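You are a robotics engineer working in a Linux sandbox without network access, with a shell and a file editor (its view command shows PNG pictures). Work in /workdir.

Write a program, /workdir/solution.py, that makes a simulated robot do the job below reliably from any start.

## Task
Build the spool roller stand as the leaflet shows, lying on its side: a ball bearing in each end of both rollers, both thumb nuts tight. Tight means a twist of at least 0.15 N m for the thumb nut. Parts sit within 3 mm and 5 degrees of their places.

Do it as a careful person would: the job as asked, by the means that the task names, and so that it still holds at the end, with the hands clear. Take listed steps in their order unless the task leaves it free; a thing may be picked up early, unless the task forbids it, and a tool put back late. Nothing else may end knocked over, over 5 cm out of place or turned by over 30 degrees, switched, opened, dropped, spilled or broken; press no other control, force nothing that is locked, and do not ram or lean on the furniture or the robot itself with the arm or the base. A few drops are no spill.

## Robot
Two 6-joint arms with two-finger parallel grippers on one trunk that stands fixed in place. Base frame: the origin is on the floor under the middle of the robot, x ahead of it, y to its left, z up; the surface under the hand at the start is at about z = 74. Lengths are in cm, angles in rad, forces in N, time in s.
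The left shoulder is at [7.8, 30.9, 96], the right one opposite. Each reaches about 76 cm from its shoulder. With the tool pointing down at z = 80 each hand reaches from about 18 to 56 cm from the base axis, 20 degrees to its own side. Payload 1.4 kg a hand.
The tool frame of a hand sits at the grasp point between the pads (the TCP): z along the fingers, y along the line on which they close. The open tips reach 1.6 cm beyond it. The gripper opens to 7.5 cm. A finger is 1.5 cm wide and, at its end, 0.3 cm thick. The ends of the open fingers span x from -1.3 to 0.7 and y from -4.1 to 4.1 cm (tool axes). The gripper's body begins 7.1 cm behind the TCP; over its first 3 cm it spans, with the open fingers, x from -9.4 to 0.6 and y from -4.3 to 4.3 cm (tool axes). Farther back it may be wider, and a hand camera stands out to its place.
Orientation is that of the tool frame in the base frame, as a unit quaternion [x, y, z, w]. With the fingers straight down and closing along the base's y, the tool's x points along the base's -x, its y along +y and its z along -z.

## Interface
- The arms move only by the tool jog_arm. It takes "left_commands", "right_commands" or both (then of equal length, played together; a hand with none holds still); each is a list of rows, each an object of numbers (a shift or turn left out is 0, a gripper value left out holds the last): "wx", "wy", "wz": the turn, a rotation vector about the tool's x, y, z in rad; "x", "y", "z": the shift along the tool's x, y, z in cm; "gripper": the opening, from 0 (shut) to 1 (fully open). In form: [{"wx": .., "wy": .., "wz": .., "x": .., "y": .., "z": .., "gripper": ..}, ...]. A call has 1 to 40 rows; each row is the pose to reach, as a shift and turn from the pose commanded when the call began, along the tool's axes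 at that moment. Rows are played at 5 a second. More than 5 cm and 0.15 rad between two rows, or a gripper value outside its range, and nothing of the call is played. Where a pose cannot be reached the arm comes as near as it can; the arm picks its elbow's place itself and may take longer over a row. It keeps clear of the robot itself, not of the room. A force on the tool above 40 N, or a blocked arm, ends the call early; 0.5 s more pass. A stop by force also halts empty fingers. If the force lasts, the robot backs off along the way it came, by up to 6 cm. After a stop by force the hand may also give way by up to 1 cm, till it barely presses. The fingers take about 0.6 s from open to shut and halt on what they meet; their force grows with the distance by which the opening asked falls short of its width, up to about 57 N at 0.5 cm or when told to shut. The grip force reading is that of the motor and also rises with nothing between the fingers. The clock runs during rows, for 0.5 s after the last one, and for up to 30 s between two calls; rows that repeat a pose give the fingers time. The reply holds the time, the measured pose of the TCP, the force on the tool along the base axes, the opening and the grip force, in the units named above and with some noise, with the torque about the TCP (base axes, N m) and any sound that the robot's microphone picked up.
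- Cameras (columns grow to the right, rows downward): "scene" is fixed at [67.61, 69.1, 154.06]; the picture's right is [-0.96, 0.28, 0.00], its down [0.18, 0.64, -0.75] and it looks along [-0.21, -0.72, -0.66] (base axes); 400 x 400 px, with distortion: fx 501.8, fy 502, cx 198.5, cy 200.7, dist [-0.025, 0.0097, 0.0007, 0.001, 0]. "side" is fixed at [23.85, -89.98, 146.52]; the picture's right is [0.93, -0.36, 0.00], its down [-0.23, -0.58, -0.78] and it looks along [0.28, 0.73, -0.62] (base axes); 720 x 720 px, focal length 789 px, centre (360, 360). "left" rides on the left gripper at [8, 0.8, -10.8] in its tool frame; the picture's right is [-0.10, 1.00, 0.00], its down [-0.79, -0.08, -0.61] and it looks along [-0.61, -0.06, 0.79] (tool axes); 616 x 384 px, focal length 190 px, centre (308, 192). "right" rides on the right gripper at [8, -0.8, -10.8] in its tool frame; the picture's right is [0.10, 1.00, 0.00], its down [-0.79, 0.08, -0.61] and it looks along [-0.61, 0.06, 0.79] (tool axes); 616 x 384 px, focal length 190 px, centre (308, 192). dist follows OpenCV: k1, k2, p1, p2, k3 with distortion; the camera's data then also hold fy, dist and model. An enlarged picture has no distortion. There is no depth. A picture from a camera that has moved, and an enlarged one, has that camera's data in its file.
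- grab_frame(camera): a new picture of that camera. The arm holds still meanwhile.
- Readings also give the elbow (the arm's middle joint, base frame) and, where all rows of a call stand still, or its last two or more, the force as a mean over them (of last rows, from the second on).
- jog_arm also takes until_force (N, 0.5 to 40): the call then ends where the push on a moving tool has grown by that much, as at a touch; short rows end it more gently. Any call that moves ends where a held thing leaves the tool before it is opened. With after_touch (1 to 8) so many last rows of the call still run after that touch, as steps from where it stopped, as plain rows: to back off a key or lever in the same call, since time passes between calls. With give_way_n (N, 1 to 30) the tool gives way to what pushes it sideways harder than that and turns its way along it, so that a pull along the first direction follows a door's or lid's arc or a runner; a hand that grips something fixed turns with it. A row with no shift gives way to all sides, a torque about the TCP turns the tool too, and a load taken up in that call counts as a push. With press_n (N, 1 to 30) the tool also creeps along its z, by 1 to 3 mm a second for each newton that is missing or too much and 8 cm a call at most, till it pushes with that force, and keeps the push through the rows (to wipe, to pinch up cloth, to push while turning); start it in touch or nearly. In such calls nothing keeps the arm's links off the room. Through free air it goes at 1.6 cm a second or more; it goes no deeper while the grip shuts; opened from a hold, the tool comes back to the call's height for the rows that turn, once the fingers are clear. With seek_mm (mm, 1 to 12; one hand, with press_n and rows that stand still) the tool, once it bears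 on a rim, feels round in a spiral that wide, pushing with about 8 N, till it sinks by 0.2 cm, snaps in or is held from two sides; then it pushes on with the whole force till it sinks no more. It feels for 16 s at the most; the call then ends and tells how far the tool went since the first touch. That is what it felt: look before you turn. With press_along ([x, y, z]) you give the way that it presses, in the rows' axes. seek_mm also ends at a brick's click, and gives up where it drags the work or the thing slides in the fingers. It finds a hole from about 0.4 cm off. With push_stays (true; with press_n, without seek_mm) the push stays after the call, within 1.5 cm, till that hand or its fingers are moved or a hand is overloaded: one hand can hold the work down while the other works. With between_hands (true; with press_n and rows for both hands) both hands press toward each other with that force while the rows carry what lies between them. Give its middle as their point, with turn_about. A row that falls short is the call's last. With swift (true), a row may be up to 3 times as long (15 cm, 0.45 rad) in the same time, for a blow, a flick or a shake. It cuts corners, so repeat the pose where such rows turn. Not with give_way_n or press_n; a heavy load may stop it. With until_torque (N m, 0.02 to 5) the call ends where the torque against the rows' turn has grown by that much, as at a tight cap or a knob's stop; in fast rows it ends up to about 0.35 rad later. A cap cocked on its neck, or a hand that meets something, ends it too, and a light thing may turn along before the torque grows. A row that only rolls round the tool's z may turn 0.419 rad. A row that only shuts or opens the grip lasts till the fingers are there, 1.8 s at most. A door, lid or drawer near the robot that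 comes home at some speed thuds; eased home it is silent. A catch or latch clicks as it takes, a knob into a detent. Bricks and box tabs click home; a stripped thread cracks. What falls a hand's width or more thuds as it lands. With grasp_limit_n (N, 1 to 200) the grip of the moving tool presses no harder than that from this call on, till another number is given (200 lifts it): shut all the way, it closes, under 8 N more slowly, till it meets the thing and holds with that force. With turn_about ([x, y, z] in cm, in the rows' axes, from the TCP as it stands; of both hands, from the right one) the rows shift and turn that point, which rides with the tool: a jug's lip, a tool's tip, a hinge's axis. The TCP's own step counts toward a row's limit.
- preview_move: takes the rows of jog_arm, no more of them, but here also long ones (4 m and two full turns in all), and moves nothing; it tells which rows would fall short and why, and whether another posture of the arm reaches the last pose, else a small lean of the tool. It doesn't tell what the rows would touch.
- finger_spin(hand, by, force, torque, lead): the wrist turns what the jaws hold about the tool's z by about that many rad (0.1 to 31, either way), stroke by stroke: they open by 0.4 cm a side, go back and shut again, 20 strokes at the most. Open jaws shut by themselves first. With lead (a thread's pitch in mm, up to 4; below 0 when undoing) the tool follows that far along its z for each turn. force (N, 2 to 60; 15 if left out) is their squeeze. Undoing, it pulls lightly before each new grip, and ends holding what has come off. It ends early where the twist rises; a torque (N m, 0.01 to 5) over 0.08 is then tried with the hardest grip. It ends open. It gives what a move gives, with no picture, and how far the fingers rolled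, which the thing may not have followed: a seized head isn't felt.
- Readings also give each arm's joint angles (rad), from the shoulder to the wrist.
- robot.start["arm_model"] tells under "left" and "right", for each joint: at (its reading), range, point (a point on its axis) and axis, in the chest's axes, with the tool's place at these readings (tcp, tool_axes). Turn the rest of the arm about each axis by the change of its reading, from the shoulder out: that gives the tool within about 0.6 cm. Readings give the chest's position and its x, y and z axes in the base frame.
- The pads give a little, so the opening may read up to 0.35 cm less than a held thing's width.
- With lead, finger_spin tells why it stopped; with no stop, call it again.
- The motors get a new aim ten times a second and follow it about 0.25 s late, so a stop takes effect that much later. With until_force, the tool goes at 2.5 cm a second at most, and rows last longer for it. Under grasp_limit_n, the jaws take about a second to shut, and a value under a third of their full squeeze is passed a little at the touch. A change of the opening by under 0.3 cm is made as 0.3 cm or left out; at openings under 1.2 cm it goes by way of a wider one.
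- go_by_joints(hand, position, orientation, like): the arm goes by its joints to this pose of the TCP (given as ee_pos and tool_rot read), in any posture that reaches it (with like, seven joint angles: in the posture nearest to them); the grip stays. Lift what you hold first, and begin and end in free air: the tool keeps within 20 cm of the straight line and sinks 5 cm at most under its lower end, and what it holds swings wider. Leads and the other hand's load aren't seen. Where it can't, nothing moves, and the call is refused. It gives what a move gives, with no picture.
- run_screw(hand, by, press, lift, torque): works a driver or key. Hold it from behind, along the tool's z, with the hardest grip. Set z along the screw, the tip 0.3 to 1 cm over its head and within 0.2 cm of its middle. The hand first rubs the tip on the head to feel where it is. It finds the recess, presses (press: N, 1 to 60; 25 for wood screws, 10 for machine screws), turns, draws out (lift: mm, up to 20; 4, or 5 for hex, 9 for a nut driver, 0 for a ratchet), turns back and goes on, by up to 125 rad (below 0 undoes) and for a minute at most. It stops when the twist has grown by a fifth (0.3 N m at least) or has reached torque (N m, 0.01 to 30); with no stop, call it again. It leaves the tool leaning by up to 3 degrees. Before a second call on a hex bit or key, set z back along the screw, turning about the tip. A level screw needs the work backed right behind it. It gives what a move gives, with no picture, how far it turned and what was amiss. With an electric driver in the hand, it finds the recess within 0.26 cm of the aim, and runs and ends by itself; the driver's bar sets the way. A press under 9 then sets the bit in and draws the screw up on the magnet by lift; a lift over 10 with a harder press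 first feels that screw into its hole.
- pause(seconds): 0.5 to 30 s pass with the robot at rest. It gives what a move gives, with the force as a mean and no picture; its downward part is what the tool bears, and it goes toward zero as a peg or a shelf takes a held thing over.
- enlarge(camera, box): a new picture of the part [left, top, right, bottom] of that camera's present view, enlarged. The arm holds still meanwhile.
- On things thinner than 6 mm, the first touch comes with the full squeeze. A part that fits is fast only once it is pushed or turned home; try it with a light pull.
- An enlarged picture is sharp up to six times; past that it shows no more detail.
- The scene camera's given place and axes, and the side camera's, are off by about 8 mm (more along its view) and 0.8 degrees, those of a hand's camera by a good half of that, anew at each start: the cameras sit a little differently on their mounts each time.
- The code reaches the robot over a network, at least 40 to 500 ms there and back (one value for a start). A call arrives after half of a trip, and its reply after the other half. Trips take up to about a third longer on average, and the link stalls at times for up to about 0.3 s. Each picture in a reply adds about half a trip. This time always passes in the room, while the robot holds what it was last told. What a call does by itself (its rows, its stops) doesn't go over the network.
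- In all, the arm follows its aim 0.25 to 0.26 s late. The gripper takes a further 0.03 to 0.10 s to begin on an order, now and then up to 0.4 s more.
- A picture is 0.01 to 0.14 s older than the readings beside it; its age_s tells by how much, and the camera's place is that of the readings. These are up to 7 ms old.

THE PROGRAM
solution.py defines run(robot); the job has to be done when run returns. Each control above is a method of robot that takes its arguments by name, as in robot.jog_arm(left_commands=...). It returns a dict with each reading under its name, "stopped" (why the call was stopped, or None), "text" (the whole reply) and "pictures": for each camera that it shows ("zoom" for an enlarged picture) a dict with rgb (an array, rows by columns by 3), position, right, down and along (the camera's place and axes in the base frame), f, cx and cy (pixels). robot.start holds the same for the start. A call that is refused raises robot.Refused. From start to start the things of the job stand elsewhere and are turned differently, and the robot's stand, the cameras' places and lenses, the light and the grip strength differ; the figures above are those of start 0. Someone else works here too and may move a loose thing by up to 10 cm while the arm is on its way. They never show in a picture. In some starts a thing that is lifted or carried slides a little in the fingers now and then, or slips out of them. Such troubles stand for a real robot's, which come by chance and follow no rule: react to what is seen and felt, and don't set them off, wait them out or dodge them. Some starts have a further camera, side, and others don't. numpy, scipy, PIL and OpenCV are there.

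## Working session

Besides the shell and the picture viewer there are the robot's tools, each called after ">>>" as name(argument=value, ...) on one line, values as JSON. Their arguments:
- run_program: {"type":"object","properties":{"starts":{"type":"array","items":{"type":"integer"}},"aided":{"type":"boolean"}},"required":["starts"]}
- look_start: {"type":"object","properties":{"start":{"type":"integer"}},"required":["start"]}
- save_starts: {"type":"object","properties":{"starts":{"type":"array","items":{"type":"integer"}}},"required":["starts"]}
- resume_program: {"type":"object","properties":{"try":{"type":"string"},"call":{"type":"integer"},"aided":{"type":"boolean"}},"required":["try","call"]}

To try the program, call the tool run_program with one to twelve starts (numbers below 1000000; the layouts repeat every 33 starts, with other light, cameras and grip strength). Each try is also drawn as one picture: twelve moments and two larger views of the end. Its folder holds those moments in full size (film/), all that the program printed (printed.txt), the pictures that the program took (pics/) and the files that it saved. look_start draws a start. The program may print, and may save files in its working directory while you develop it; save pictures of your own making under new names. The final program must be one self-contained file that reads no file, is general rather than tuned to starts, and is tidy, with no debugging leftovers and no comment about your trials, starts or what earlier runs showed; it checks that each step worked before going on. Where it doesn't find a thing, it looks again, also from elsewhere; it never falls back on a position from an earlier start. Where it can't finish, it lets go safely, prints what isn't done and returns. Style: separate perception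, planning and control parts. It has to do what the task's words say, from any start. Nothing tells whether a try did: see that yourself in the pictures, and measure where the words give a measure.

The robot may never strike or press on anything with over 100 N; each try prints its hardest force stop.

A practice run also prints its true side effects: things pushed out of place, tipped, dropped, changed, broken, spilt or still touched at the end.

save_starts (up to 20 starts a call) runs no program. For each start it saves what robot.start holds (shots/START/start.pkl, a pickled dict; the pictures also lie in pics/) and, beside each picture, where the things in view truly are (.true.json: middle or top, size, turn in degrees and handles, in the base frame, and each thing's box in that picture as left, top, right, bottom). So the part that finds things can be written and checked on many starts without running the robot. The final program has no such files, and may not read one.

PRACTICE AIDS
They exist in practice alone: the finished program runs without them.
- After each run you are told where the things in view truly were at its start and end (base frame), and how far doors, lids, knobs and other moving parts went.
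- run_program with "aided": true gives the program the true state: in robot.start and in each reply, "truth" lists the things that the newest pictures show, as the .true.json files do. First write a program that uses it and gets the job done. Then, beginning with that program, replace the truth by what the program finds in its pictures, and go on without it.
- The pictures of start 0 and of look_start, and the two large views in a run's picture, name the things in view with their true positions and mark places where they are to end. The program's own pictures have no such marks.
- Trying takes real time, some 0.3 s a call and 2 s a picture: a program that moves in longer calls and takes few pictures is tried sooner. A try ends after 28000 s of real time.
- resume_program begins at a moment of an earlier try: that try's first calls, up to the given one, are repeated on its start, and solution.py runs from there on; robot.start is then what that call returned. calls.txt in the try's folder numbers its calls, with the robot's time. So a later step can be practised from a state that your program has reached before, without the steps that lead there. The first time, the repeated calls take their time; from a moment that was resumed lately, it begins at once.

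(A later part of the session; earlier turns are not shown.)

```bash
cd /workdir && cat src/d_belief.py src/e_eye.py
```

```text
# ======================================================================================
# Perception: where the hands and the things truly are
# ======================================================================================

BENCH = 74.0


@dataclass(eq=False)
class Thing:
    """A part that stands or lies somewhere."""
    shape: Shape
    pose: np.ndarray

    @property
    def place(self):
        return self.pose[:3, 3]


@dataclass
class Load:
    """A part in the fingers, with its pose in the tool's axes."""
    shape: Shape
    pose: np.ndarray
    width: float


def carried(lever, axes):
    """Maps a shift and turn at one point, in base axes, to those at a point lever away, in the given axes."""
    return np.block([[axes.T, -axes.T @ skew(lever)], [np.zeros((3, 3)), axes.T]])


class Belief:
    """A Kalman filter over the errors of both arms' readings and the poses of the things on the bench."""

    ARM_DOUBT = np.array([[0.03, 0.03, 0.03, 0.045, 0.045, 0.055],      # the zero of each joint
                          [0.0, 0.02, 0.02, 0.03, 0.03, 0.03],          # how it sags under the hand's weight
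                          [0.003, 0.003, 0.003, 0.004, 0.004, 0.004],   # its error in the present posture alone
                          [0.7, 0.7, 0.7, 0.012, 0.014, 0.002],         # shift and turn of the shoulder
                          [0.15, 0.15, 0.15, 0.008, 0.008, 0.008]])     # and of the fingers on the wrist
    JOINT_NOISE = np.array([0.0015, 0.001, 0.001, 0.0015, 0.0015, 0.0015])
    HAND_WEIGHT_AT, CAMERA_AT = np.array([-4.5, 0.0, -14.0]), np.array([8.0, 0.0, -10.8])

    def __init__(self, start):
        self.chains = {hand: Chain(start, hand) for hand in HANDS}
        self.joints = {hand: chain.home.copy() for hand, chain in self.chains.items()}
        self.errors = {hand: np.zeros_like(self.ARM_DOUBT) for hand in HANDS}
        self.openings = {hand: float(start[hand + "_width"]) for hand in HANDS}
        self.loads = dict.fromkeys(HANDS)
        self.things = []
        self.last_seen = dict.fromkeys(NEEDED, np.array([45.0, 0.0, BENCH]))
        self.slots = {}
        self.covariance = np.zeros((0, 0))
        for hand in HANDS:
            self.open_slot(hand, self.ARM_DOUBT.ravel())

    def open_slot(self, key, deviations):
        size = len(self.covariance)
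        self.slots[key] = np.arange(size, size + len(deviations))
        self.covariance = block_diag(self.covariance, doubt_of(deviations))

    # ---- the arms

    def levers(self, tool, motion):
        arm = tool[..., :3, :3] @ self.HAND_WEIGHT_AT
        return (motion[..., 4, :] * arm[..., :1] - motion[..., 3, :] * arm[..., 1:2] - motion[..., 2, :]) / 40

    def ends(self, hand):
        """The corrections that stand before and behind the arm's chain."""
        shoulder = pose(self.chains[hand].shoulder)
        return stepped(shoulder, self.errors[hand][3]) @ inv(shoulder), stepped(np.eye(4), self.errors[hand][4])

    def bend(self, hand, joints):
        zero, sag, local = self.errors[hand][:3]
        return zero + local + sag * self.levers(*self.chains[hand].motion(joints))

    def tool(self, hand, joints=None):
        """The tool's true pose at these readings of the joints, or at the present ones."""
        joints = self.joints[hand] if joints is None else joints
        before, behind = self.ends(hand)
        return before @ self.chains[hand].forward(joints + self.bend(hand, joints)) @ behind

    def joints_for(self, hand, targets):
        """The readings at which the tool truly has these poses, and the room that they leave to the limits.

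        The wrist's stop goes by where the tool truly is, which may be a little farther out than is believed.
        """
        chain, (before, behind) = self.chains[hand], self.ends(hand)
        bent, reached = chain.inverse(inv(before) @ targets @ inv(behind))
        joints = bent - self.bend(hand, bent - self.bend(hand, bent))
        farther = poses(targets[..., :3, 3] + radial(chain.bearing(targets[..., :3, 3])), targets[..., :3, :3])
        wrist = chain.inverse(farther, bent.reshape(-1, 6), 2)[0][..., 3]
        return joints, np.where(reached, np.minimum(chain.room(joints), chain.WRIST_STOP - wrist), -1.0)

    def arm_moved(self, hand, joints):
        local = self.slots[hand][12:18]
        keep = np.exp(-norm(joints - self.joints[hand]) / 0.6)
        self.joints[hand] = joints
        self.errors[hand][2] *= keep
        self.covariance[local] *= keep
        self.covariance[:, local] *= keep
        self.covariance[local, local] += (1 - keep ** 2) * self.ARM_DOUBT[2] ** 2 + self.JOINT_NOISE ** 2

    def arm_pushed(self, hand):
        """A load bends the arm in ways that its readings do not show."""
        local = self.slots[hand][12:18]
        self.covariance[local, local] += self.ARM_DOUBT[2] ** 2

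    # ---- the things

    def add(self, shape, where, shift, turn, rise=0.02):
        thing = Thing(shape, where)
        self.things.append(thing)
        self.open_slot(thing, np.zeros(6))
        self.put(thing, where, shift, turn, rise)
        return thing

    def put(self, thing, where, shift, turn, rise=0.02):
        """Forgets where the thing was, and takes it to be about here."""
        slot = self.slots[thing]
        thing.pose = where
        self.covariance[slot] = self.covariance[:, slot] = 0
        self.covariance[slot, slot] = np.square([shift, shift, rise, 0.002, 0.002, turn if thing.shape.symmetry else 1e-4])

    def remove(self, thing):
        self.things.remove(thing)
        gone = self.slots.pop(thing)
        self.covariance = np.delete(np.delete(self.covariance, gone, 0), gone, 1)
        self.slots = {key: slot - len(gone) * (slot > gone[0]) for key, slot in self.slots.items()}

    def lose(self, shape, where):
        """Notes where to look first for what has gone from this pose."""
        self.last_seen.update((part, place[:3, 3]) for part, place in shape.pieces(where))

    def loosen(self, thing, shift, turn):
        """The thing may have been moved by about so much."""
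        level = self.slots[thing][[0, 1, 5]]
        self.covariance[level, level] += np.square([shift, shift, turn if thing.shape.symmetry else 0])

    def all(self, shape):
        return [thing for thing in self.things if thing.shape.part is shape]

    def pieces(self):
        """All parts on the bench and on the stand, each with its pose."""
        return [piece for thing in self.things for piece in thing.shape.pieces(thing.pose)]

    def lacking(self, shape):
        """How many parts of this shape are neither on the bench, nor on the stand, nor in a hand."""
        held = [piece for load in self.loads.values() if load for piece in load.shape.pieces(load.pose)]
        return NEEDED[shape] - sum(part is shape for part, _ in self.pieces() + held)

    def holder_of(self, kind):
        return next((hand for hand, load in self.loads.items() if load and isinstance(load.shape, kind)), None)

    @property
    def stand(self):
        return next((thing for thing in self.things if isinstance(thing.shape, AxlePlate)), None)

    def expectation(self, hand, thing):
        """How each unknown moves the thing as this hand's camera sees it, and how far that may be off in all."""
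        tool, motion = self.chains[hand].motion(self.joints[hand] + self.bend(hand, self.joints[hand]))
        at_tool = np.hstack([motion, motion * self.levers(tool, motion), motion,
                             carried(tool[:3, 3] - self.chains[hand].shoulder, np.eye(3)),
                             block_diag(tool[:3, :3], tool[:3, :3])])
        slopes = np.zeros((6, len(self.covariance)))
        slopes[:, self.slots[hand]] = -carried(thing.place - tool[:3, 3], thing.pose[:3, :3]) @ at_tool
        slopes[:, self.slots[thing]] = np.eye(6)
        depth = apply(inv(thing.pose) @ tool, self.CAMERA_AT) * thing.shape.depth_error
        noise = doubt_of(np.repeat(thing.shape.fit_error, 3)) + block_diag(np.outer(depth, depth), np.zeros((3, 3)))
        return slopes, slopes @ self.covariance @ slopes.T + noise

    def correct(self, hand, thing, fit):
        """Takes in a fit that began from the expectation; refuses one that is too unlikely."""
        slopes, doubt = self.expectation(hand, thing)
        step = difference(thing.pose, fit.pose)
        if step @ np.linalg.solve(doubt, step) > 45:
            return False
        self.update(slopes, doubt, step, fit.spread)
        return True

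    def rest_at(self, thing, height):
        """The thing is now known to rest this high above the bench."""
        slopes = np.eye(len(self.covariance))[self.slots[thing][2:3]]
        noise = doubt_of(0.02)
        self.update(slopes, slopes @ self.covariance @ slopes.T + noise, np.array([BENCH + height - thing.place[2]]), 0)

    def update(self, slopes, doubt, step, spread):
        gain = np.linalg.solve(doubt, slopes @ self.covariance).T
        change = gain @ step
        self.covariance -= gain @ (doubt - spread) @ gain.T
        self.covariance = (self.covariance + self.covariance.T) / 2
        for each in HANDS:
            self.errors[each] += change[self.slots[each]].reshape(self.ARM_DOUBT.shape)
        for each in self.things:
            each.pose = stepped(each.pose, change[self.slots[each]])


# ======================================================================================
# Perception: colours, the bare bench, and the hand cameras
# ======================================================================================

def colour_masks(picture):
    red, green, blue = np.moveaxis(cv2.GaussianBlur(picture.rgb, (0, 0), 0.6), -1, 0) + 1e-3
    green, blue = green / red, blue / red
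    seal = ((green < 0.76) & (blue > 0.42 + 0.4 * (green - 0.7)) & (blue > 0.1 + 0.6 * green) & (red > 0.35)).astype(np.uint8)
    return {"wood": (green > 0.62) & (green < 0.8) & (blue > 0.26) & (blue < 0.5) & (red > 0.3),
            "orange": (green < 0.59) & (blue < 0.23) & (red > 0.5),
            "red": cv2.dilate(seal, np.ones((3, 3), np.uint8)) > 0,
            "blue": (blue > 1.4) & (blue * red > 0.2),
            "pale": (blue > 0.52) & (blue < 1.1) & (red > 0.55),
            "dark": (red < 0.45) & (blue > 0.42) & (blue < 1.3)}


def along_axis(bottom, top, aside=0.0):
    return np.linspace(bottom, top, 6)[:, None] * UP + [0, aside, 0]


@dataclass
class Look:
    """How a part shows in a wide picture; the points of all but long parts are laid out for an eye at +x."""
    colour: str
    core: np.ndarray              # points that have the colour
    beside: np.ndarray            # points that mostly have not
    ground: np.ndarray            # points on the bench around it
    bare: float                   # the share of them that has to be wood
    spread: float
    long: bool = False            # whether the points are laid out in the part's own axes


LOOKS = {
    PLATE: Look("orange", rectangle(6.6, 1.7, 0.8, 0.1, 1.0)[0], rectangle(8.5, 3.7, 0.4, 0.1, 1.0)[0],
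                rectangle(9.5, 5.0, 0, 0.1, 2.0)[0], 0.45, 7.5, True),
    BRACE: Look("blue", along_axis(1.5, 8.5), circle(4.5, 5.0, count=12)[0], circle(6.5, 0, count=16)[0], 0.3, 3.5),
    ROLLER: Look("pale", np.vstack([along_axis(0.5, 6, -0.9), along_axis(0.5, 6, 0.9), circle(1.6, 7.4, count=6)[0]]),
                 np.vstack([along_axis(0.5, 7.4, -2.7), along_axis(0.5, 7.4, 2.7), [(2.9, 0, 0), (-3.2, 0, 7.4)] * 2]),
                 circle(3.0, 0, count=16)[0], 0.4, 2.0),
    NUT: Look("dark", circle(0.9, 0.9, count=8)[0], circle(2.4, 0.6, count=12)[0], circle(2.8, 0, count=16)[0], 0.55, 1.5),
    BEARING: Look("red", circle(0.78, 0.7, count=10)[0], circle(1.7, 0.7, count=10)[0], circle(5.0, 0, count=16)[0], 0.3, 1.5),
    LYING_BRACE: Look("blue", rectangle(3.4, 1.5, 0.8, 0.1, 0.8)[0], rectangle(5.4, 3.1, 0.4, 0.1, 1.0)[0],
                      rectangle(6.0, 4.0, 0, 0.1, 2.0)[0], 0.3, 4.0, True),
    LYING_ROLLER: Look("pale", rectangle(3.0, 0.8, 1.9, 0.1, 0.8)[0], rectangle(5.2, 3.0, 1.9, 0.1, 1.0)[0],
                       rectangle(6.0, 4.0, 0, 0.1, 2.0)[0], 0.3, 3.0, True),
}
BENCH_X, BENCH_Y = np.arange(12, 88, 0.25), np.arange(-80, 80, 0.25)


def bench_grid(stride=1):
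    x, y = np.meshgrid(BENCH_X[::stride], BENCH_Y[::stride], indexing="ij")
    return np.stack([x, y, np.full_like(x, BENCH)], -1)


def mask_at(picture, mask, points):
    column, row = np.moveaxis(np.clip(np.round(picture.project(points)).astype(int), 0, picture.size - 1), -1, 0)
    return mask[row, column]


def coloured_share(picture, mask, points):
    """For each row of points: the share of the visible ones that have the colour, and the share that is visible."""
    seen = picture.sees(points.reshape(-1, 3)).reshape(points.shape[:-1])
    return (mask_at(picture, mask, points) & seen).sum(-1) / np.maximum(seen.sum(-1), 1), seen.mean(-1)


def sightings(picture, masks, shape, rest):
    """Rough poses at which the colours of the picture suggest this part, the likeliest first."""
    look = LOOKS[shape]
    mask = masks[look.colour]
    cells = bench_grid(1 if look.spread < 2 else 2).reshape(-1, 3) + rest * UP
    away = picture.pose[:3, 3] - cells
    cells = cells[(np.linalg.norm(away, axis=1) < 52) & (unit(away)[:, 2] > 0.5)]
    probes = cells[:, None] + (circle(0.9, look.core[0, 2], count=4)[0] if look.long else look.core[::3])
    cells = cells[mask_at(picture, mask, probes).mean(1) > 0.6]
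    cells = cells[picture.sees(cells + look.core.mean(0))]
    away = picture.pose[:3, 3] - cells
    found = []
    for yaws in np.arange(0, np.pi, 10 * DEG)[:, None] if look.long else [np.arctan2(away[:, 1], away[:, 0])]:
        if not len(cells):
            break
        turns = Rotation.from_rotvec(np.broadcast_to(yaws, len(cells))[:, None] * UP).as_matrix()
        inside, visible = coloured_share(picture, mask, cells[:, None] + look.core @ np.swapaxes(turns, 1, 2))
        likely = (inside > 0.75) & (visible > 0.55)
        places, turns = cells[likely], turns[likely]
        outside, _ = coloured_share(picture, mask, places[:, None] + look.beside @ np.swapaxes(turns, 1, 2))
        wood, _ = coloured_share(picture, masks["wood"], places[:, None] + look.ground @ np.swapaxes(turns, 1, 2) - rest * UP)
        scores = inside[likely] - outside + 0.2 * visible[likely]
        keep = (scores > 0.75) & (outside < 0.35) & (wood > look.bare)
        found += zip(scores[keep], poses(places[keep], turns[keep]))
    kept = []
    for _, where in sorted(found, key=lambda entry: -entry[0]):
        if all(norm(where[:3, 3] - other[:3, 3]) > 1.5 * look.spread for other in kept):
            kept.append(where)
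    return kept


def stand_sightings(picture, stand):
    """Rough poses of the stand: its side plate shows whole, but the other parts hide some of its axle plate."""
    masks = colour_masks(picture)
    if stand.has(SIDE_PLATE):
        return [shifted(where, -UP * SidePlate.seat) for where in sightings(picture, masks, PLATE, SidePlate.seat)]
    near = cv2.dilate(masks["orange"].astype(np.uint8), np.ones((35, 35), np.uint8)) > 0
    masks["orange"] |= near & (masks["pale"] | masks["blue"])
    return sightings(picture, masks, PLATE, 0.0)


class BenchMap:
    """Where the bench has been seen bare, on a grid of half centimetres."""
    SPACING = 0.5

    def __init__(self):
        self.cells = bench_grid(2)
        self.bare = np.zeros(self.cells.shape[:2], bool)
        self.inland = np.zeros(self.cells.shape[:2])          # how far each cell lies behind the near edge

    def draw(self, pictures):
        cells = self.cells.reshape(-1, 3)
        for picture in pictures:
            steep = unit(picture.pose[:3, 3] - cells)[:, 2] > 0.4
            wood = cv2.erode(colour_masks(picture)["wood"].astype(np.uint8), np.ones((2, 2), np.uint8)) > 0
            self.bare |= (steep & mask_at(picture, wood, cells) & picture.sees(cells)).reshape(self.bare.shape)
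        x, y = self.cells[..., 0], self.cells[..., 1]
        stretches = self.distances(self.bare) > 1.2
        columns = stretches.any(0) & (np.abs(y[0]) < 50)
        slope, offset = siegelslopes(x[stretches.argmax(0), 0][columns] - 1.2, y[0, columns])
        self.inland = x - offset - slope * y
        self.bare &= self.inland > 0

    def index(self, points):
        steps = np.round((np.asarray(points)[..., :2] - self.cells[0, 0, :2]) / self.SPACING).astype(int)
        return tuple(np.moveaxis(np.clip(steps, 0, np.array(self.bare.shape) - 1), -1, 0))

    def distances(self, mask):
        """For each cell, how far it is to the nearest one outside the mask."""
        return cv2.distanceTransform(mask.astype(np.uint8), cv2.DIST_L2, 5) * self.SPACING

    def beneath(self, shape, where, margin):
        """The cells that a part covers."""
        local = apply(inv(where), self.cells)[..., :2]
        return np.all(np.abs(local) < np.abs(shape.skin()).max(0)[:2] + margin, axis=-1)

    def clutter(self):
        """Points on top of whatever covers the bench: low if it is narrow, and rising if it is wide."""
        depth = self.distances(~self.bare)
        covered = ((self.inland > 2) & (np.cumsum(self.bare, axis=0) > 0) & (depth > 0.6))[::2, ::2]
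        heights = np.where(depth < 3.5, 2.3, np.minimum(1.8 * depth + 1, 28))[::2, ::2]
        return self.cells[::2, ::2][covered] + heights[covered][:, None] * UP


def tool_reading(reply, hand):
    return pose(reply[hand + "_ee_pos"], Rotation.from_quat(reply[hand + "_tool_rot"]).as_matrix())


class Eye:
    """The camera of one hand; what it sees goes into the belief."""

    def __init__(self, robot, hand, belief):
        self.robot, self.hand, self.belief = robot, hand, belief
        first = robot.start["pictures"][hand]
        self.gains = colour_gains(first["rgb"])
        self.frame = Picture(first, self.gains)
        self.mount = inv(tool_reading(robot.start, hand)) @ self.frame.pose

    def aim(self, picture, tool=None):
        """Gives a picture the camera's pose and the gripper that hides a part of it."""
        tool = self.belief.tool(self.hand) if tool is None else tool
        picture.pose = tool @ self.mount
        picture.blockers = [s.grown(0.2).moved(tool) for s in gripper_solids(self.belief.openings[self.hand])]
        return picture

    def snap(self, points=None, margin=1.0):
        """A new picture, enlarged as far as it still holds these points with a margin."""
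        if points is None:
            return self.aim(Picture(self.robot.grab_frame(camera=self.hand)["pictures"][self.hand], self.gains))
        frame = self.aim(self.frame)
        pixels = np.clip(frame.project(points), 0, frame.size)
        border = margin * frame.f / norm(points.mean(0) - frame.pose[:3, 3])
        low, high = pixels.min(0) - border, pixels.max(0) + border
        half = frame.size / 2 * np.clip(((high - low) / frame.size).max(), 1 / 6, 0.98)
        middle = np.clip((low + high) / 2, half, frame.size - half)
        box = [float(edge) for edge in np.r_[middle - half, middle + half]]
        return self.aim(Picture(self.robot.enlarge(camera=self.hand, box=box)["pictures"]["zoom"], self.gains))

    def calibrate(self):
        """Finds how the camera truly sits on the hand; the bench has to be behind the fingers."""
        opening = self.belief.openings[self.hand]
        tips = np.array([(0, side * (opening / 2 + 1), z) for side in (-1, 1) for z in (1.6, -3.5)])
        mount = locate_camera(self.snap(apply(self.belief.tool(self.hand), tips), 1.5), self.mount, opening)
        if mount is not None:
            self.mount = mount
        return mount is not None

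    def blockers(self, without=None, with_load=True, tool=None):
        """The solids that may hide a thing: the other things, the other hand, and what the hands hold."""
        other = OTHER[self.hand]
        tools = {self.hand: self.belief.tool(self.hand) if tool is None else tool, other: self.belief.tool(other)}
        solids = [s for t in self.belief.things if t is not without for s in t.shape.solids_at(t.pose, 0.15)]
        solids += [s.grown(0.4).moved(tools[other]) for s in gripper_solids(self.belief.openings[other])]
        for hand, load in self.belief.loads.items():
            if load and (with_load or hand == other):
                solids += load.shape.solids_at(tools[hand] @ load.pose, 0.25)
        return solids

    def share_in_view(self, thing, tool=None):
        """How much of the thing's outline neither the picture's border nor anything else cuts off."""
        frame = self.aim(self.frame, tool)
        edges = thing.shape.edges(apply(inv(thing.pose), frame.pose[:3, 3]))
        seen = frame.sees(apply(thing.pose, edges.points), self.blockers(thing, tool=tool))
        return float(seen @ edges.weights / max(edges.weights.sum(), 1e-9))

    def close_up(self, thing):
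        _, doubt = self.belief.expectation(self.hand, thing)
        return self.snap(apply(thing.pose, thing.shape.skin()), 0.6 + min(2.5 * np.sqrt(np.diag(doubt)[:3].max()), 4))

    def examine(self, thing, pictures):
        """Fits the thing in these pictures, leaving the belief as it is."""
        pictures = [self.aim(picture) for picture in pictures]
        _, doubt = self.belief.expectation(self.hand, thing)
        return find_shape(thing.shape, pictures, thing.pose, doubt, self.blockers(thing))

    def locate(self, thing, pictures=None):
        """Looks at the thing and corrects the belief; tells whether it was there."""
        fit = self.examine(thing, pictures or [self.close_up(thing)])
        return fit.good(thing.shape.evidence) and self.belief.correct(self.hand, thing, fit)

    def part_on_stand(self, shape, seat, picture):
        """Where a part truly is on the stand, as a step from its seat; None if it is not about there."""
        stand = self.belief.stand
        blockers = self.blockers(stand) + stand.shape.without(shape, seat).solids_at(stand.pose, -0.05)
        doubt = doubt_of(shape.play, shape.play, 0.15, 0.02, 0.02, 0.02 if shape.symmetry else 1e-4)
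        fit = fit_shape(shape, [self.aim(picture)], stand.pose @ seat, doubt, 0.4, blockers)
        return difference(stand.pose @ seat, fit.pose) if fit.good(shape.evidence - 0.05, 15) else None

    def locate_load(self, doubt, picture=None):
        """Measures how the part sits in the fingers; doubt is given in the tool's axes."""
        load, tool = self.belief.loads[self.hand], self.belief.tool(self.hand)
        picture = self.aim(picture or self.snap(apply(tool @ load.pose, load.shape.skin()), 1.2))
        to_part = carried(load.pose[:3, 3] - FINGERTIPS, load.pose[:3, :3])
        doubt = to_part @ doubt @ to_part.T
        if not load.shape.symmetry:
            doubt[5], doubt[:, 5], doubt[5, 5] = 0, 0, 1e-8
        fit = find_shape(load.shape, [picture], tool @ load.pose, doubt, self.blockers(with_load=False))
        if not fit.good(load.shape.evidence):
            return False
        load.pose = inv(tool) @ fit.pose
        return True
```

```bash
cd /workdir && cat src/f_plan.py
```

```text
# ======================================================================================
# Planning: ways to hold each part
# ======================================================================================

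FULL_OPENING = 7.5
POINTING_DOWN = np.diag([-1.0, 1.0, -1.0])
JOINT_MARGIN = 0.04
NO_PLAN = np.inf, None, None


class Trouble(Exception):
    """A step did not work out."""


class Missing(Trouble):
    """A part does not show where it should be."""


def tool_rotation(course, tilt=0.0, roll=0.0):
    """Fingers down and the camera behind them, then tilted forward along the course and rolled sideways."""
    return rot_z(course) @ rot([0, -tilt, 0]) @ POINTING_DOWN @ rot([roll, 0, 0])


def course_of(tool):
    return float(np.arctan2(-tool[0, 1], tool[1, 1]))


def tilt_of(tool):
    return float(np.arctan2(-tool[2, 0], -tool[2, 2]))


@dataclass
class Hold:
    """The tool's pose in a part's axes, the part's width between the pads, and the opening to come with."""
    tool: np.ndarray
    width: float
    opening: float
    cost: float
    swing: np.ndarray = field(default_factory=pose)       # the step that the tool makes on the part as the fingers close
    part: np.ndarray = field(default_factory=pose)        # for a fallen part, its own axes as it is taken

    @property
    def askew(self):
        return norm(rot_vector(self.swing[:3, :3])) > DEG


def pinch(point, course, tilt, width, spare, roll=0.0, cost=0.0):
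    """A hold whose fingertips come down to the level of this point, on both sides of it."""
    rotation = tool_rotation(course, tilt, roll)
    contact = np.array([0.05 + 0.5 * tilt, 0, 1.6])
    place = np.asarray(point) + UP * (0.55 - abs(contact[0])) * abs(np.sin(tilt)) - rotation @ contact
    return Hold(pose(place, rotation), width, min(width + spare, FULL_OPENING), cost)


def tilted(point, course, width, spare, best, most=45, step=5):
    """Holds at all tilts; those near the best one, in degrees, cost least."""
    return [pinch(point, course, tilt * DEG, width, spare, cost=((tilt - best) / 22) ** 2 + (tilt < 0))
            for tilt in (-25, -15, -7, *range(0, most + 1, step))]


def side_plate_holds():
    """Holds at the middle and the ends. To reach a far plate the fingers come askew, and turn it as they close."""
    holds = [replace(hold, cost=hold.cost + 1) for hold in tilted((0, 0, 0.12), 0, Plate.width, 1.8, 10)]
    for along, tilt, askew in itertools.product((0, -5.8, 5.8), range(0, 41, 10), range(-4, 5)):
        if tilt >= 30 or not askew:
            point, cost = (along, 0, -0.25), ((tilt - 10) / 22) ** 2 + abs(along) / 2 + 1.5 * abs(askew)
            hold = pinch(point, 6 * askew * DEG, tilt * DEG, Plate.width, 1.8 + abs(askew) / 4, -2 * askew * DEG, cost)
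            holds.append(replace(hold, swing=inv(hold.tool) @ pinch(point, 0, tilt * DEG, 0, 0).tool))
    return holds


def righting_holds(point, width, spare):
    """Holds on a fallen part, most of them so steep that the tool can swing through a right angle."""
    return [pinch(point, course, tilt * DEG, width, spare, cost=0.5 * (tilt < 0))
            for course in (0, np.pi) for tilt in (-35, -30, -25, 0, 20, 30, 35, 40, 45)]


HOLDS = {
    SIDE_PLATE: side_plate_holds(),
    BRACE: tilted((0, 0, 6.4), np.pi / 2, Brace.width, 1.8, 15),
    ROLLER: tilted((0, 0, 6.5), 0, 2 * Roller.flange_radius, 1.8, 15),
    BEARING: tilted((0, 0, 0.12), 0, 2 * Bearing.radius, 1.6, 10, 40),
    NUT: tilted((0, 0, 0.25), 0, 2 * Nut.radius, 1.6, 0, 40, 10),
    LYING_BRACE: righting_holds((2.2, 0, 0.12), Brace.width, 1.8),
    LYING_ROLLER: righting_holds((3.55, 0, 1.1), 2 * Roller.flange_radius, 1.8),
}


def stand_holds(stand):
    """The stand is held by an axle, or by the side plate once a nut keeps that on."""
    if stand.has(NUT):
        return tilted((0, 0, SidePlate.seat - 0.25), 0, Plate.width, 1.8, 10, 30)
    height = 9.45 if stand.has(SIDE_PLATE) else 8.7 if stand.has(BRACE) else 7.0
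    return [hold for course in np.arange(0, 360, 15) * DEG
            for hold in tilted((Plate.pitch, 0, height), course, 2 * AxlePlate.radius, 2.6, 10)]


def nut_tool(place, course, tilt):
    """The tool's pose for turning the nut whose underside is at this place."""
    return pinch(place + 0.5 * UP, course, tilt, 0, 0).tool


def steadying_holds(end):
    """Holds on one end of the side plate that lean away from the other end, in the stand's axes."""
    return [pinch((end * 6.3, 0, 8.3), np.pi * (end > 0), tilt * DEG, Plate.width, 1.8, cost=((tilt - 50) / 22) ** 2)
            for tilt in (30, 40, 50, 60)]


@dataclass
class Sweep:
    """How a hand turns a nut: the tool's tilt, and the courses at which a stroke begins and ends."""
    hand: str
    tilt: float
    first: float
    last: float

    @property
    def span(self):
        return self.first - self.last


def equivalents(shape, where):
    """All poses in which the part would look the same."""
    step = shape.symmetry or 15 * DEG
    return np.array([where @ pose(rotation=rot_z(turn)) for turn in np.arange(0, 2 * np.pi - 1e-6, step)])


# ======================================================================================
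# Planning: reach, clearance and paths
# ======================================================================================

class Planner:
    """Chooses holds, places and paths from what is believed."""
    TRAVEL_LEVEL = BENCH + 12.5       # no part on the bench reaches up to here
    RUN_IN = 0.9
    BACK_OFF = np.array([0.011, 0, 0, 0, 0.03, 0.04])

    def __init__(self, belief, bench):
        self.belief, self.bench = belief, bench
        self.tried = []               # the hands and poses with which the present part has not been got hold of

    def obstacles(self, without=()):
        """Points on the known parts, and points on whatever else covers the bench."""
        parts = [apply(t.pose, t.shape.skin()) for t in self.belief.things if t not in without]
        return np.vstack(parts + [np.zeros((0, 3))]), self.bench.clutter()

    @staticmethod
    def clearance(tool, opening, obstacles):
        """The gaps that the fingers leave, and that the rest of the hand leaves."""
        parts, clutter = (apply(inv(tool), p[np.linalg.norm(p - tool[:3, 3], axis=1) < 34]) for p in obstacles)
        fingers = gripper_solids(opening)[:-1]
        near = parts[np.linalg.norm(parts, axis=1) < 14]
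        finger_gap = min(solid.distance(near).min(initial=9.0) for solid in fingers)
        if min(apply(tool, solid.skin)[:, 2].min() for solid in fingers) < BENCH:
            finger_gap = 0.0
        everything = np.vstack([parts, clutter])
        hand_gap = min(min(solid.distance(everything).min(initial=9.0), apply(tool, solid.skin)[:, 2].min() - BENCH)
                       for solid in (GRIPPER_BODY, HAND_CAMERA, WRIST))
        return finger_gap, hand_gap

    def reach_costs(self, hand, tools, rises):
        """What each of these tool poses costs in posture, when the tool has to be that much higher too."""
        costs = 0.0
        for rise in rises:
            joints, room = self.belief.joints_for(hand, pose(UP * rise) @ tools)
            gap = self.body_gap(self.belief.chains[hand].forward(joints))
            elbow = 8 * np.clip(0.9 - joints[..., 2], 0, None) + 2 * np.clip(joints[..., 2] - 2.5, 0, None)
            awkward = 4 * np.clip(0.2 - room, 0, None) + 0.15 * joints[..., 5] ** 2 + elbow + np.clip(2.5 - gap, 0, None)
            costs = np.maximum(costs, np.where((room > JOINT_MARGIN) & (gap > 1.2), awkward, np.inf))
        return costs + self.repeat_costs(hand, tools)

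    @staticmethod
    def body_gap(tools):
        """How far a hand in each of these poses is from the robot's body."""
        balls = HAND_BALLS @ np.swapaxes(tools[..., :3, :3], -1, -2) + tools[..., None, :3, 3]
        return (ROBOT_BODY.distance(balls) - HAND_RADII).min(-1)

    def repeat_costs(self, hand, tools):
        """A pose like one that has failed is dear, and one like two that have failed is ruled out."""
        count = sum((np.linalg.norm(tools[..., :3, 3] - tried[:3, 3], axis=-1) < 2)
                    & (np.sum(tools[..., :3, :3] * tried[:3, :3], axis=(-1, -2)) > 1 + 2 * np.cos(35 * DEG))
                    for each, tried in self.tried if each == hand)
        return np.where(count < 2, 3.0 * count, np.inf)

    def best_of(self, tools, costs, opening, obstacles):
        """The cheapest of these tool poses once clearance is counted in, as its cost and index."""
        best = np.inf, 0
        for index in np.argsort(costs):
            if costs[index] >= best[0]:
                break
            finger_gap, hand_gap = self.clearance(tools[index], opening, obstacles)
            if finger_gap > 0.05 and hand_gap > 0.3:
                best = min(best, (costs[index] + 2 * max(0.8 - finger_gap, 0) + max(2 - hand_gap, 0), index))
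        return best

    def best_pose(self, hand, shape, where, tool, opening, rises, obstacles):
        """The best of the poses that look like where, for a part that is held so; gives its cost too."""
        choices = equivalents(shape, where)
        tools = choices @ tool
        cost, index = self.best_of(tools, self.reach_costs(hand, tools, rises), opening, obstacles)
        return cost, choices[index]

    def transfer(self, thing, goal, rises, holds=None, hands=HANDS, way=None):
        """The cost, the hand and the hold, in the thing's axes, that take it to the goal best.

        At the goal it is upright, unless way is the shape that it has when fallen.
        """
        shape, way = thing.shape, way or thing.shape.part
        obstacles = self.obstacles([thing])
        holds = HOLDS[shape] if holds is None else holds
        starts, ends = equivalents(shape, thing.pose), equivalents(way, goal) @ way.inner @ inv(shape.inner)
        picks = starts @ np.array([hold.tool for hold in holds])[:, None]
        places = ends @ np.array([hold.tool @ hold.swing for hold in holds])[:, None]
        best = NO_PLAN
        for hand in hands:
            pick_costs, place_costs = self.reach_costs(hand, picks, (0, 3.5)), self.reach_costs(hand, places, rises)
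            bounds = pick_costs.min(1) + place_costs.min(1) + [hold.cost for hold in holds]
            for k in np.argsort(bounds):
                if bounds[k] >= best[0]:
                    break
                hold = holds[k]
                pick_cost, index = self.best_of(picks[k], pick_costs[k], hold.opening, obstacles)
                place_cost, _ = self.best_of(places[k], place_costs[k], hold.width + 0.7, obstacles)
                if pick_cost + place_cost + hold.cost < best[0]:
                    turn = inv(thing.pose) @ starts[index]
                    part = turn @ shape.inner if isinstance(shape, Fallen) else hold.part
                    best = pick_cost + place_cost + hold.cost, hand, replace(hold, tool=turn @ hold.tool, part=part)
        return best

    def rooms(self, shape, spots, without=None):
        """How much bare bench a part would have around it in each of these poses."""
        bare = self.bench.bare & (self.bench.inland > 1.5)
        if without:
            bare |= self.bench.beneath(without.shape, without.pose, 1.0)
        for thing in self.belief.things:
            if thing is not without:
                bare &= ~self.bench.beneath(thing.shape, thing.pose, 1.5 if thing.shape.height > 5 else 0.5)
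        outline = np.einsum("sij,nj->sni", spots[:, :3, :3], shape.skin()[::4]) + spots[:, None, :3, 3]
        return self.bench.distances(bare)[self.bench.index(outline)].min(1)

    def spot_costs(self, spots):
        """How ill these poses suit the stand: far from a hand, askew, short of room, or in the way of low parts."""
        room = self.rooms(PLATE, spots, self.belief.stand)
        axles = spots[:, None, :2, 3] + spots[:, None, :2, 0] * [[-Plate.pitch], [Plate.pitch]]
        far = np.max([np.linalg.norm(axles - chain.shoulder[:2], axis=-1).max(1) for chain in self.belief.chains.values()], 0)
        askew = np.arcsin(np.clip(np.abs(spots[:, 0, 0]), 0, 1))
        costs = (np.clip(far - 47, 0, None) / 8) ** 2 + (askew / (28 * DEG)) ** 3 + (np.clip(5 - room, 0, None) / 3) ** 2
        costs += (np.clip(np.abs(spots[:, 0, 3] - 40) - 2, 0, None) / 7) ** 2
        for thing in self.belief.things:
            if thing.shape.height < 5:
                local = np.einsum("sji,snj->sni", spots[:, :3, :3], apply(thing.pose, thing.shape.skin()[::7]) - spots[:, None, :3, 3])
                gaps = np.linalg.norm(np.clip(np.abs(local[..., :2]) - [Plate.length / 2, Plate.width / 2], 0, None), axis=-1)
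                costs += (np.clip(5.5 - gaps.mean(1), 0, None) / 1.2) ** 2
        return np.where(room > 0.9, costs, np.inf)

    def work_spots(self):
        """Better poses for the stand than its present one, the best first."""
        stand = self.belief.stand
        grid = itertools.product(np.arange(33, 56), np.arange(-18, 19), np.arange(60, 121, 7.5) * DEG)
        spots = np.array([pose((x, y, BENCH), rot_z(turn)) for x, y, turn in grid])
        costs = self.spot_costs(spots)
        present = self.spot_costs(stand.pose[None])[0] if stand else np.inf
        return self.spread_out(spots, np.where(costs + 0.8 < present, costs, np.inf), 2.5)

    def free_spots(self, shape, near):
        """Poses in which a part has room on the bench, the nearest first."""
        turns = np.arange(0, max(shape.symmetry, DEG), np.pi / 6)
        places = [(x, y, BENCH) for x, y in itertools.product(np.arange(28, 56), np.arange(-46, 47))]
        spots = np.array([pose(place, rot_z(turn)) for place in places for turn in turns]).reshape(len(places), -1, 4, 4)
        room = self.rooms(shape, spots.reshape(-1, 4, 4)).reshape(len(places), -1).min(1)
        costs = np.linalg.norm(spots[:, 0, :2, 3] - near[:2], axis=1) + 6 * np.clip(6 - room, 0, None)
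        chosen = self.spread_out(spots[:, 0], np.where(room > 1.0, costs, np.inf), 5.0)
        return [spot @ pose(rotation=rot_z(turn)) for spot in chosen for turn in turns]

    @staticmethod
    def spread_out(spots, costs, apart, count=8):
        chosen = []
        for index in np.argsort(costs):
            if np.isinf(costs[index]) or len(chosen) == count:
                break
            if all(norm(spots[index, :3, 3] - other[:3, 3]) > apart for other in chosen):
                chosen.append(spots[index])
        return chosen

    def nearer_hand(self, point):
        return min(HANDS, key=lambda hand: norm(point[:2] - self.belief.chains[hand].shoulder[:2]))

    def vantage(self, hand, point, swerve=0.0):
        """A pose from which the hand's camera sees this point clear of the fingers."""
        course = self.belief.chains[hand].bearing(point) + swerve
        for tilt in np.arange(0, 36, 5) * DEG:
            rotation = tool_rotation(course, tilt)
            camera = rotation @ Belief.CAMERA_AT
            ahead = (BENCH + 18 + camera[2] - point[2]) * np.tan(tilt + 20 * DEG)
            place = np.r_[point[:2] - camera[:2] - ahead * radial(course)[:2], BENCH + 18]
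            tool = pose(np.maximum(place, [28.5, -np.inf, 0]), rotation)
            if self.belief.joints_for(hand, tool)[1] > JOINT_MARGIN:
                break
        return tool

    @staticmethod
    def gap_between(tools, openings):
        """The room that two hands leave between them."""
        solids = [[s.moved(tool) for s in gripper_solids(opening) + [HAND_CAMERA, WRIST]]
                  for tool, opening in zip(tools, openings)]
        skins = [np.vstack([solid.skin for solid in hand]) for hand in solids]
        return min(solid.distance(skin).min() for hand, skin in zip(solids, skins[::-1]) for solid in hand)

    def sweep(self, hand, place, tilts, partner):
        """The cost of the best stroke for a nut at this place, and that stroke; partner is the other tool's pose."""
        obstacles = self.obstacles()
        step, most = 10 * DEG, 16
        courses = self.belief.chains[hand].bearing(place) + step * np.arange(-12, 13)
        best = np.inf, None
        for tilt in tilts:
            tools = np.array([nut_tool(place, course, tilt) for course in courses])
            costs = self.reach_costs(hand, tools, (-0.7, 2.5))
            for k in np.flatnonzero(np.isfinite(costs)):
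                gap = min(self.clearance(tools[k], 2 * Nut.radius + 1.2, obstacles)[1],
                          self.gap_between((tools[k], partner), (4.0, Plate.width)) - 1.2)
                costs[k] += max(2 - gap, 0) if gap > 0.3 else np.inf
            for count in range(3, most + 1):
                means = np.convolve(costs, np.ones(count + 1) / (count + 1), "valid")
                cost = means.min() + 2 * (most / count - 1) + tilt ** 2
                if cost < best[0]:
                    best = cost, Sweep(hand, tilt, courses[means.argmin() + count], courses[means.argmin()])
        return best

    def teamwork(self, stand, end):
        """How one hand steadies the stand while the other turns the nut at this end: cost, hold and sweep."""
        place = apply(stand, (end * Plate.pitch, 0, Nut.seat))
        hand = "left" if place[1] > stand[1, 3] else "right"
        best = NO_PLAN
        for hold in steadying_holds(-end):
            tools = stand @ hold.tool[None]
            cost, _ = self.best_of(tools, self.reach_costs(OTHER[hand], tools, (0, 3)), hold.opening, self.obstacles())
            if cost + hold.cost < best[0]:
                extra, sweep = self.sweep(hand, place, np.arange(10, 41, 10) * DEG, tools[0])
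                best = min(best, (cost + hold.cost + extra, hold, sweep), key=lambda plan: plan[0])
        return best

    def arc(self, hand, start, centre, angle, step, sink=0.0):
        """Joints that turn the tool clockwise about the vertical through a point while it sinks."""
        shares = np.linspace(0, 1, int(abs(angle) / step) + 2)[1:]
        turns = np.array([pose(centre - UP * sink * share, rot_z(-angle * share)) for share in shares])
        return self.eased(hand, turns @ pose(-centre) @ start)

    def way_back(self, hand, target, centre):
        """Joints that pause for the fingers to open, lift them off a nut, and wind the tool back and down on the target."""
        here, gate = self.belief.tool(hand), shifted(target, UP * (self.RUN_IN + 0.7))
        clear = shifted(here, UP * max(gate[2, 3] - here[2, 3], 0.1))
        angle = wrap(course_of(target) - course_of(here) - np.pi / 2) + np.pi / 2
        above = pose(centre, rot_z(-angle)) @ pose(-centre) @ gate
        return np.vstack([self.eased(hand, np.array([here] * 4)), self.line(hand, clear, 0.7), self.line(hand, above, 1.0, clear),
                          self.arc(hand, above, centre, -angle, 0.14),
                          self.run_in(hand, self.eased(hand, target[None])[0], self.BACK_OFF)])

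    def eased(self, hand, targets):
        """Joints for these poses, each tilted outward and drawn inward as far as it takes to reach it."""
        chain = self.belief.chains[hand]
        joints, room = self.belief.joints_for(hand, targets)
        for tilt in np.arange(2, 60, 2) * DEG:
            short = np.flatnonzero(room < JOINT_MARGIN / 2)
            if not len(short):
                return joints
            outward = radial(chain.bearing(targets[short, :3, 3]))
            turns = Rotation.from_rotvec(np.cross(outward, UP) * tilt).as_matrix()
            places = targets[short, :3, 3] - outward * max(tilt - 20 * DEG, 0) * 20
            joints[short], room[short] = self.belief.joints_for(hand, poses(places, turns @ targets[short, :3, :3]))
        raise Trouble(f"the {hand} hand cannot reach {targets[-1, :3, 3].round(1)}")

    def line(self, hand, target, step, start=None):
        """Joints along a straight line, in steps of about that many cm."""
        start = self.belief.tool(hand) if start is None else start
        change = difference(start, target)
        count = int(np.ceil(max(norm(change[:3]) / step, norm(change[3:]) / min(0.08 * step, 0.11), 1e-3)))
        return self.eased(hand, np.array([stepped(start, change * k / count) for k in range(1, count + 1)]))

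    def lifted(self, hand, tool):
        """The same pose, raised till the hand and its load pass over everything."""
        points = [FINGERS[1][0].skin, HAND_CAMERA.skin]
        load = self.belief.loads[hand]
        if load:
            points.append(apply(load.pose, load.shape.skin()))
        return shifted(tool, UP * max(0.0, self.TRAVEL_LEVEL - apply(tool, np.vstack(points))[:, 2].min()))

    def route(self, hand, target):
        """Joints that raise the hand, and joints that swing it across and bring it straight down on the target."""
        start = self.belief.tool(hand)
        rise = self.line(hand, self.lifted(hand, start), 1.8)
        gate = shifted(target, UP * self.RUN_IN)
        above = self.lifted(hand, gate)
        descent = np.vstack([self.eased(hand, above[None]), self.line(hand, gate, 1.8, above)])
        shares = np.linspace(0, 1, 200)[:, None]
        joints = rise[-1] + (descent[0] - rise[-1]) * shares
        tools = self.belief.tool(hand, joints)
        spans = np.array([difference(a, b) for a, b in itertools.pairwise(tools)])
        length = np.maximum(np.linalg.norm(spans[:, :3], axis=1) / 3.2, np.linalg.norm(spans[:, 3:], axis=1) / 0.11)
        count = int(np.ceil(1.25 * length.sum())) + 1
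        phases = np.linspace(0, 1, count + 1)[1:]
        picked = np.searchsorted(np.cumsum(length), (phases - 0.25 * np.sin(2 * np.pi * phases) / (2 * np.pi)) * length.sum())
        swing = self.eased(hand, np.array([self.lifted(hand, tool) for tool in tools[np.minimum(picked, 199)]]))
        return rise, np.vstack([swing, descent, self.run_in(hand, self.eased(hand, target[None])[0], self.BACK_OFF)])

    def run_in(self, hand, goal, back_off):
        """The last stretch to a goal, on which each joint moves the same way every time and so takes up its play."""
        gate = self.eased(hand, shifted(self.belief.tool(hand, goal), UP * self.RUN_IN)[None])[0]
        drops, sides = np.array([[1, 1, 1, 0.8, 0.55, 0.3, 0.1, 0], [1, 1, 1, 0.6, 0.25, 0, 0, 0]])[..., None]
        return goal + (gate - goal) * drops - back_off * sides

    def correction(self, hand, target, point):
        """A hop that brings a point on the tool to where the target has it, sparing the sticky wrist if it can."""
        joints = self.belief.joints[hand]
        change = self.eased(hand, target[None])[0] - joints
        if np.abs(change[4:]).max() > 0.009:
            return self.run_in(hand, joints + change, self.BACK_OFF)
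        tool, motion = self.belief.chains[hand].motion(joints)
        effect = np.diag([1, 1, 1, 3, 3, 3]) @ carried(tool[:3, :3] @ point, np.eye(3)) @ motion
        change[:4] += np.linalg.lstsq(effect[:, :4], effect[:, 4:] @ change[4:], rcond=None)[0]
        change[4:] = 0
        return self.run_in(hand, joints + change, self.BACK_OFF * [1, 0, 0, 0, 0, 0])
```

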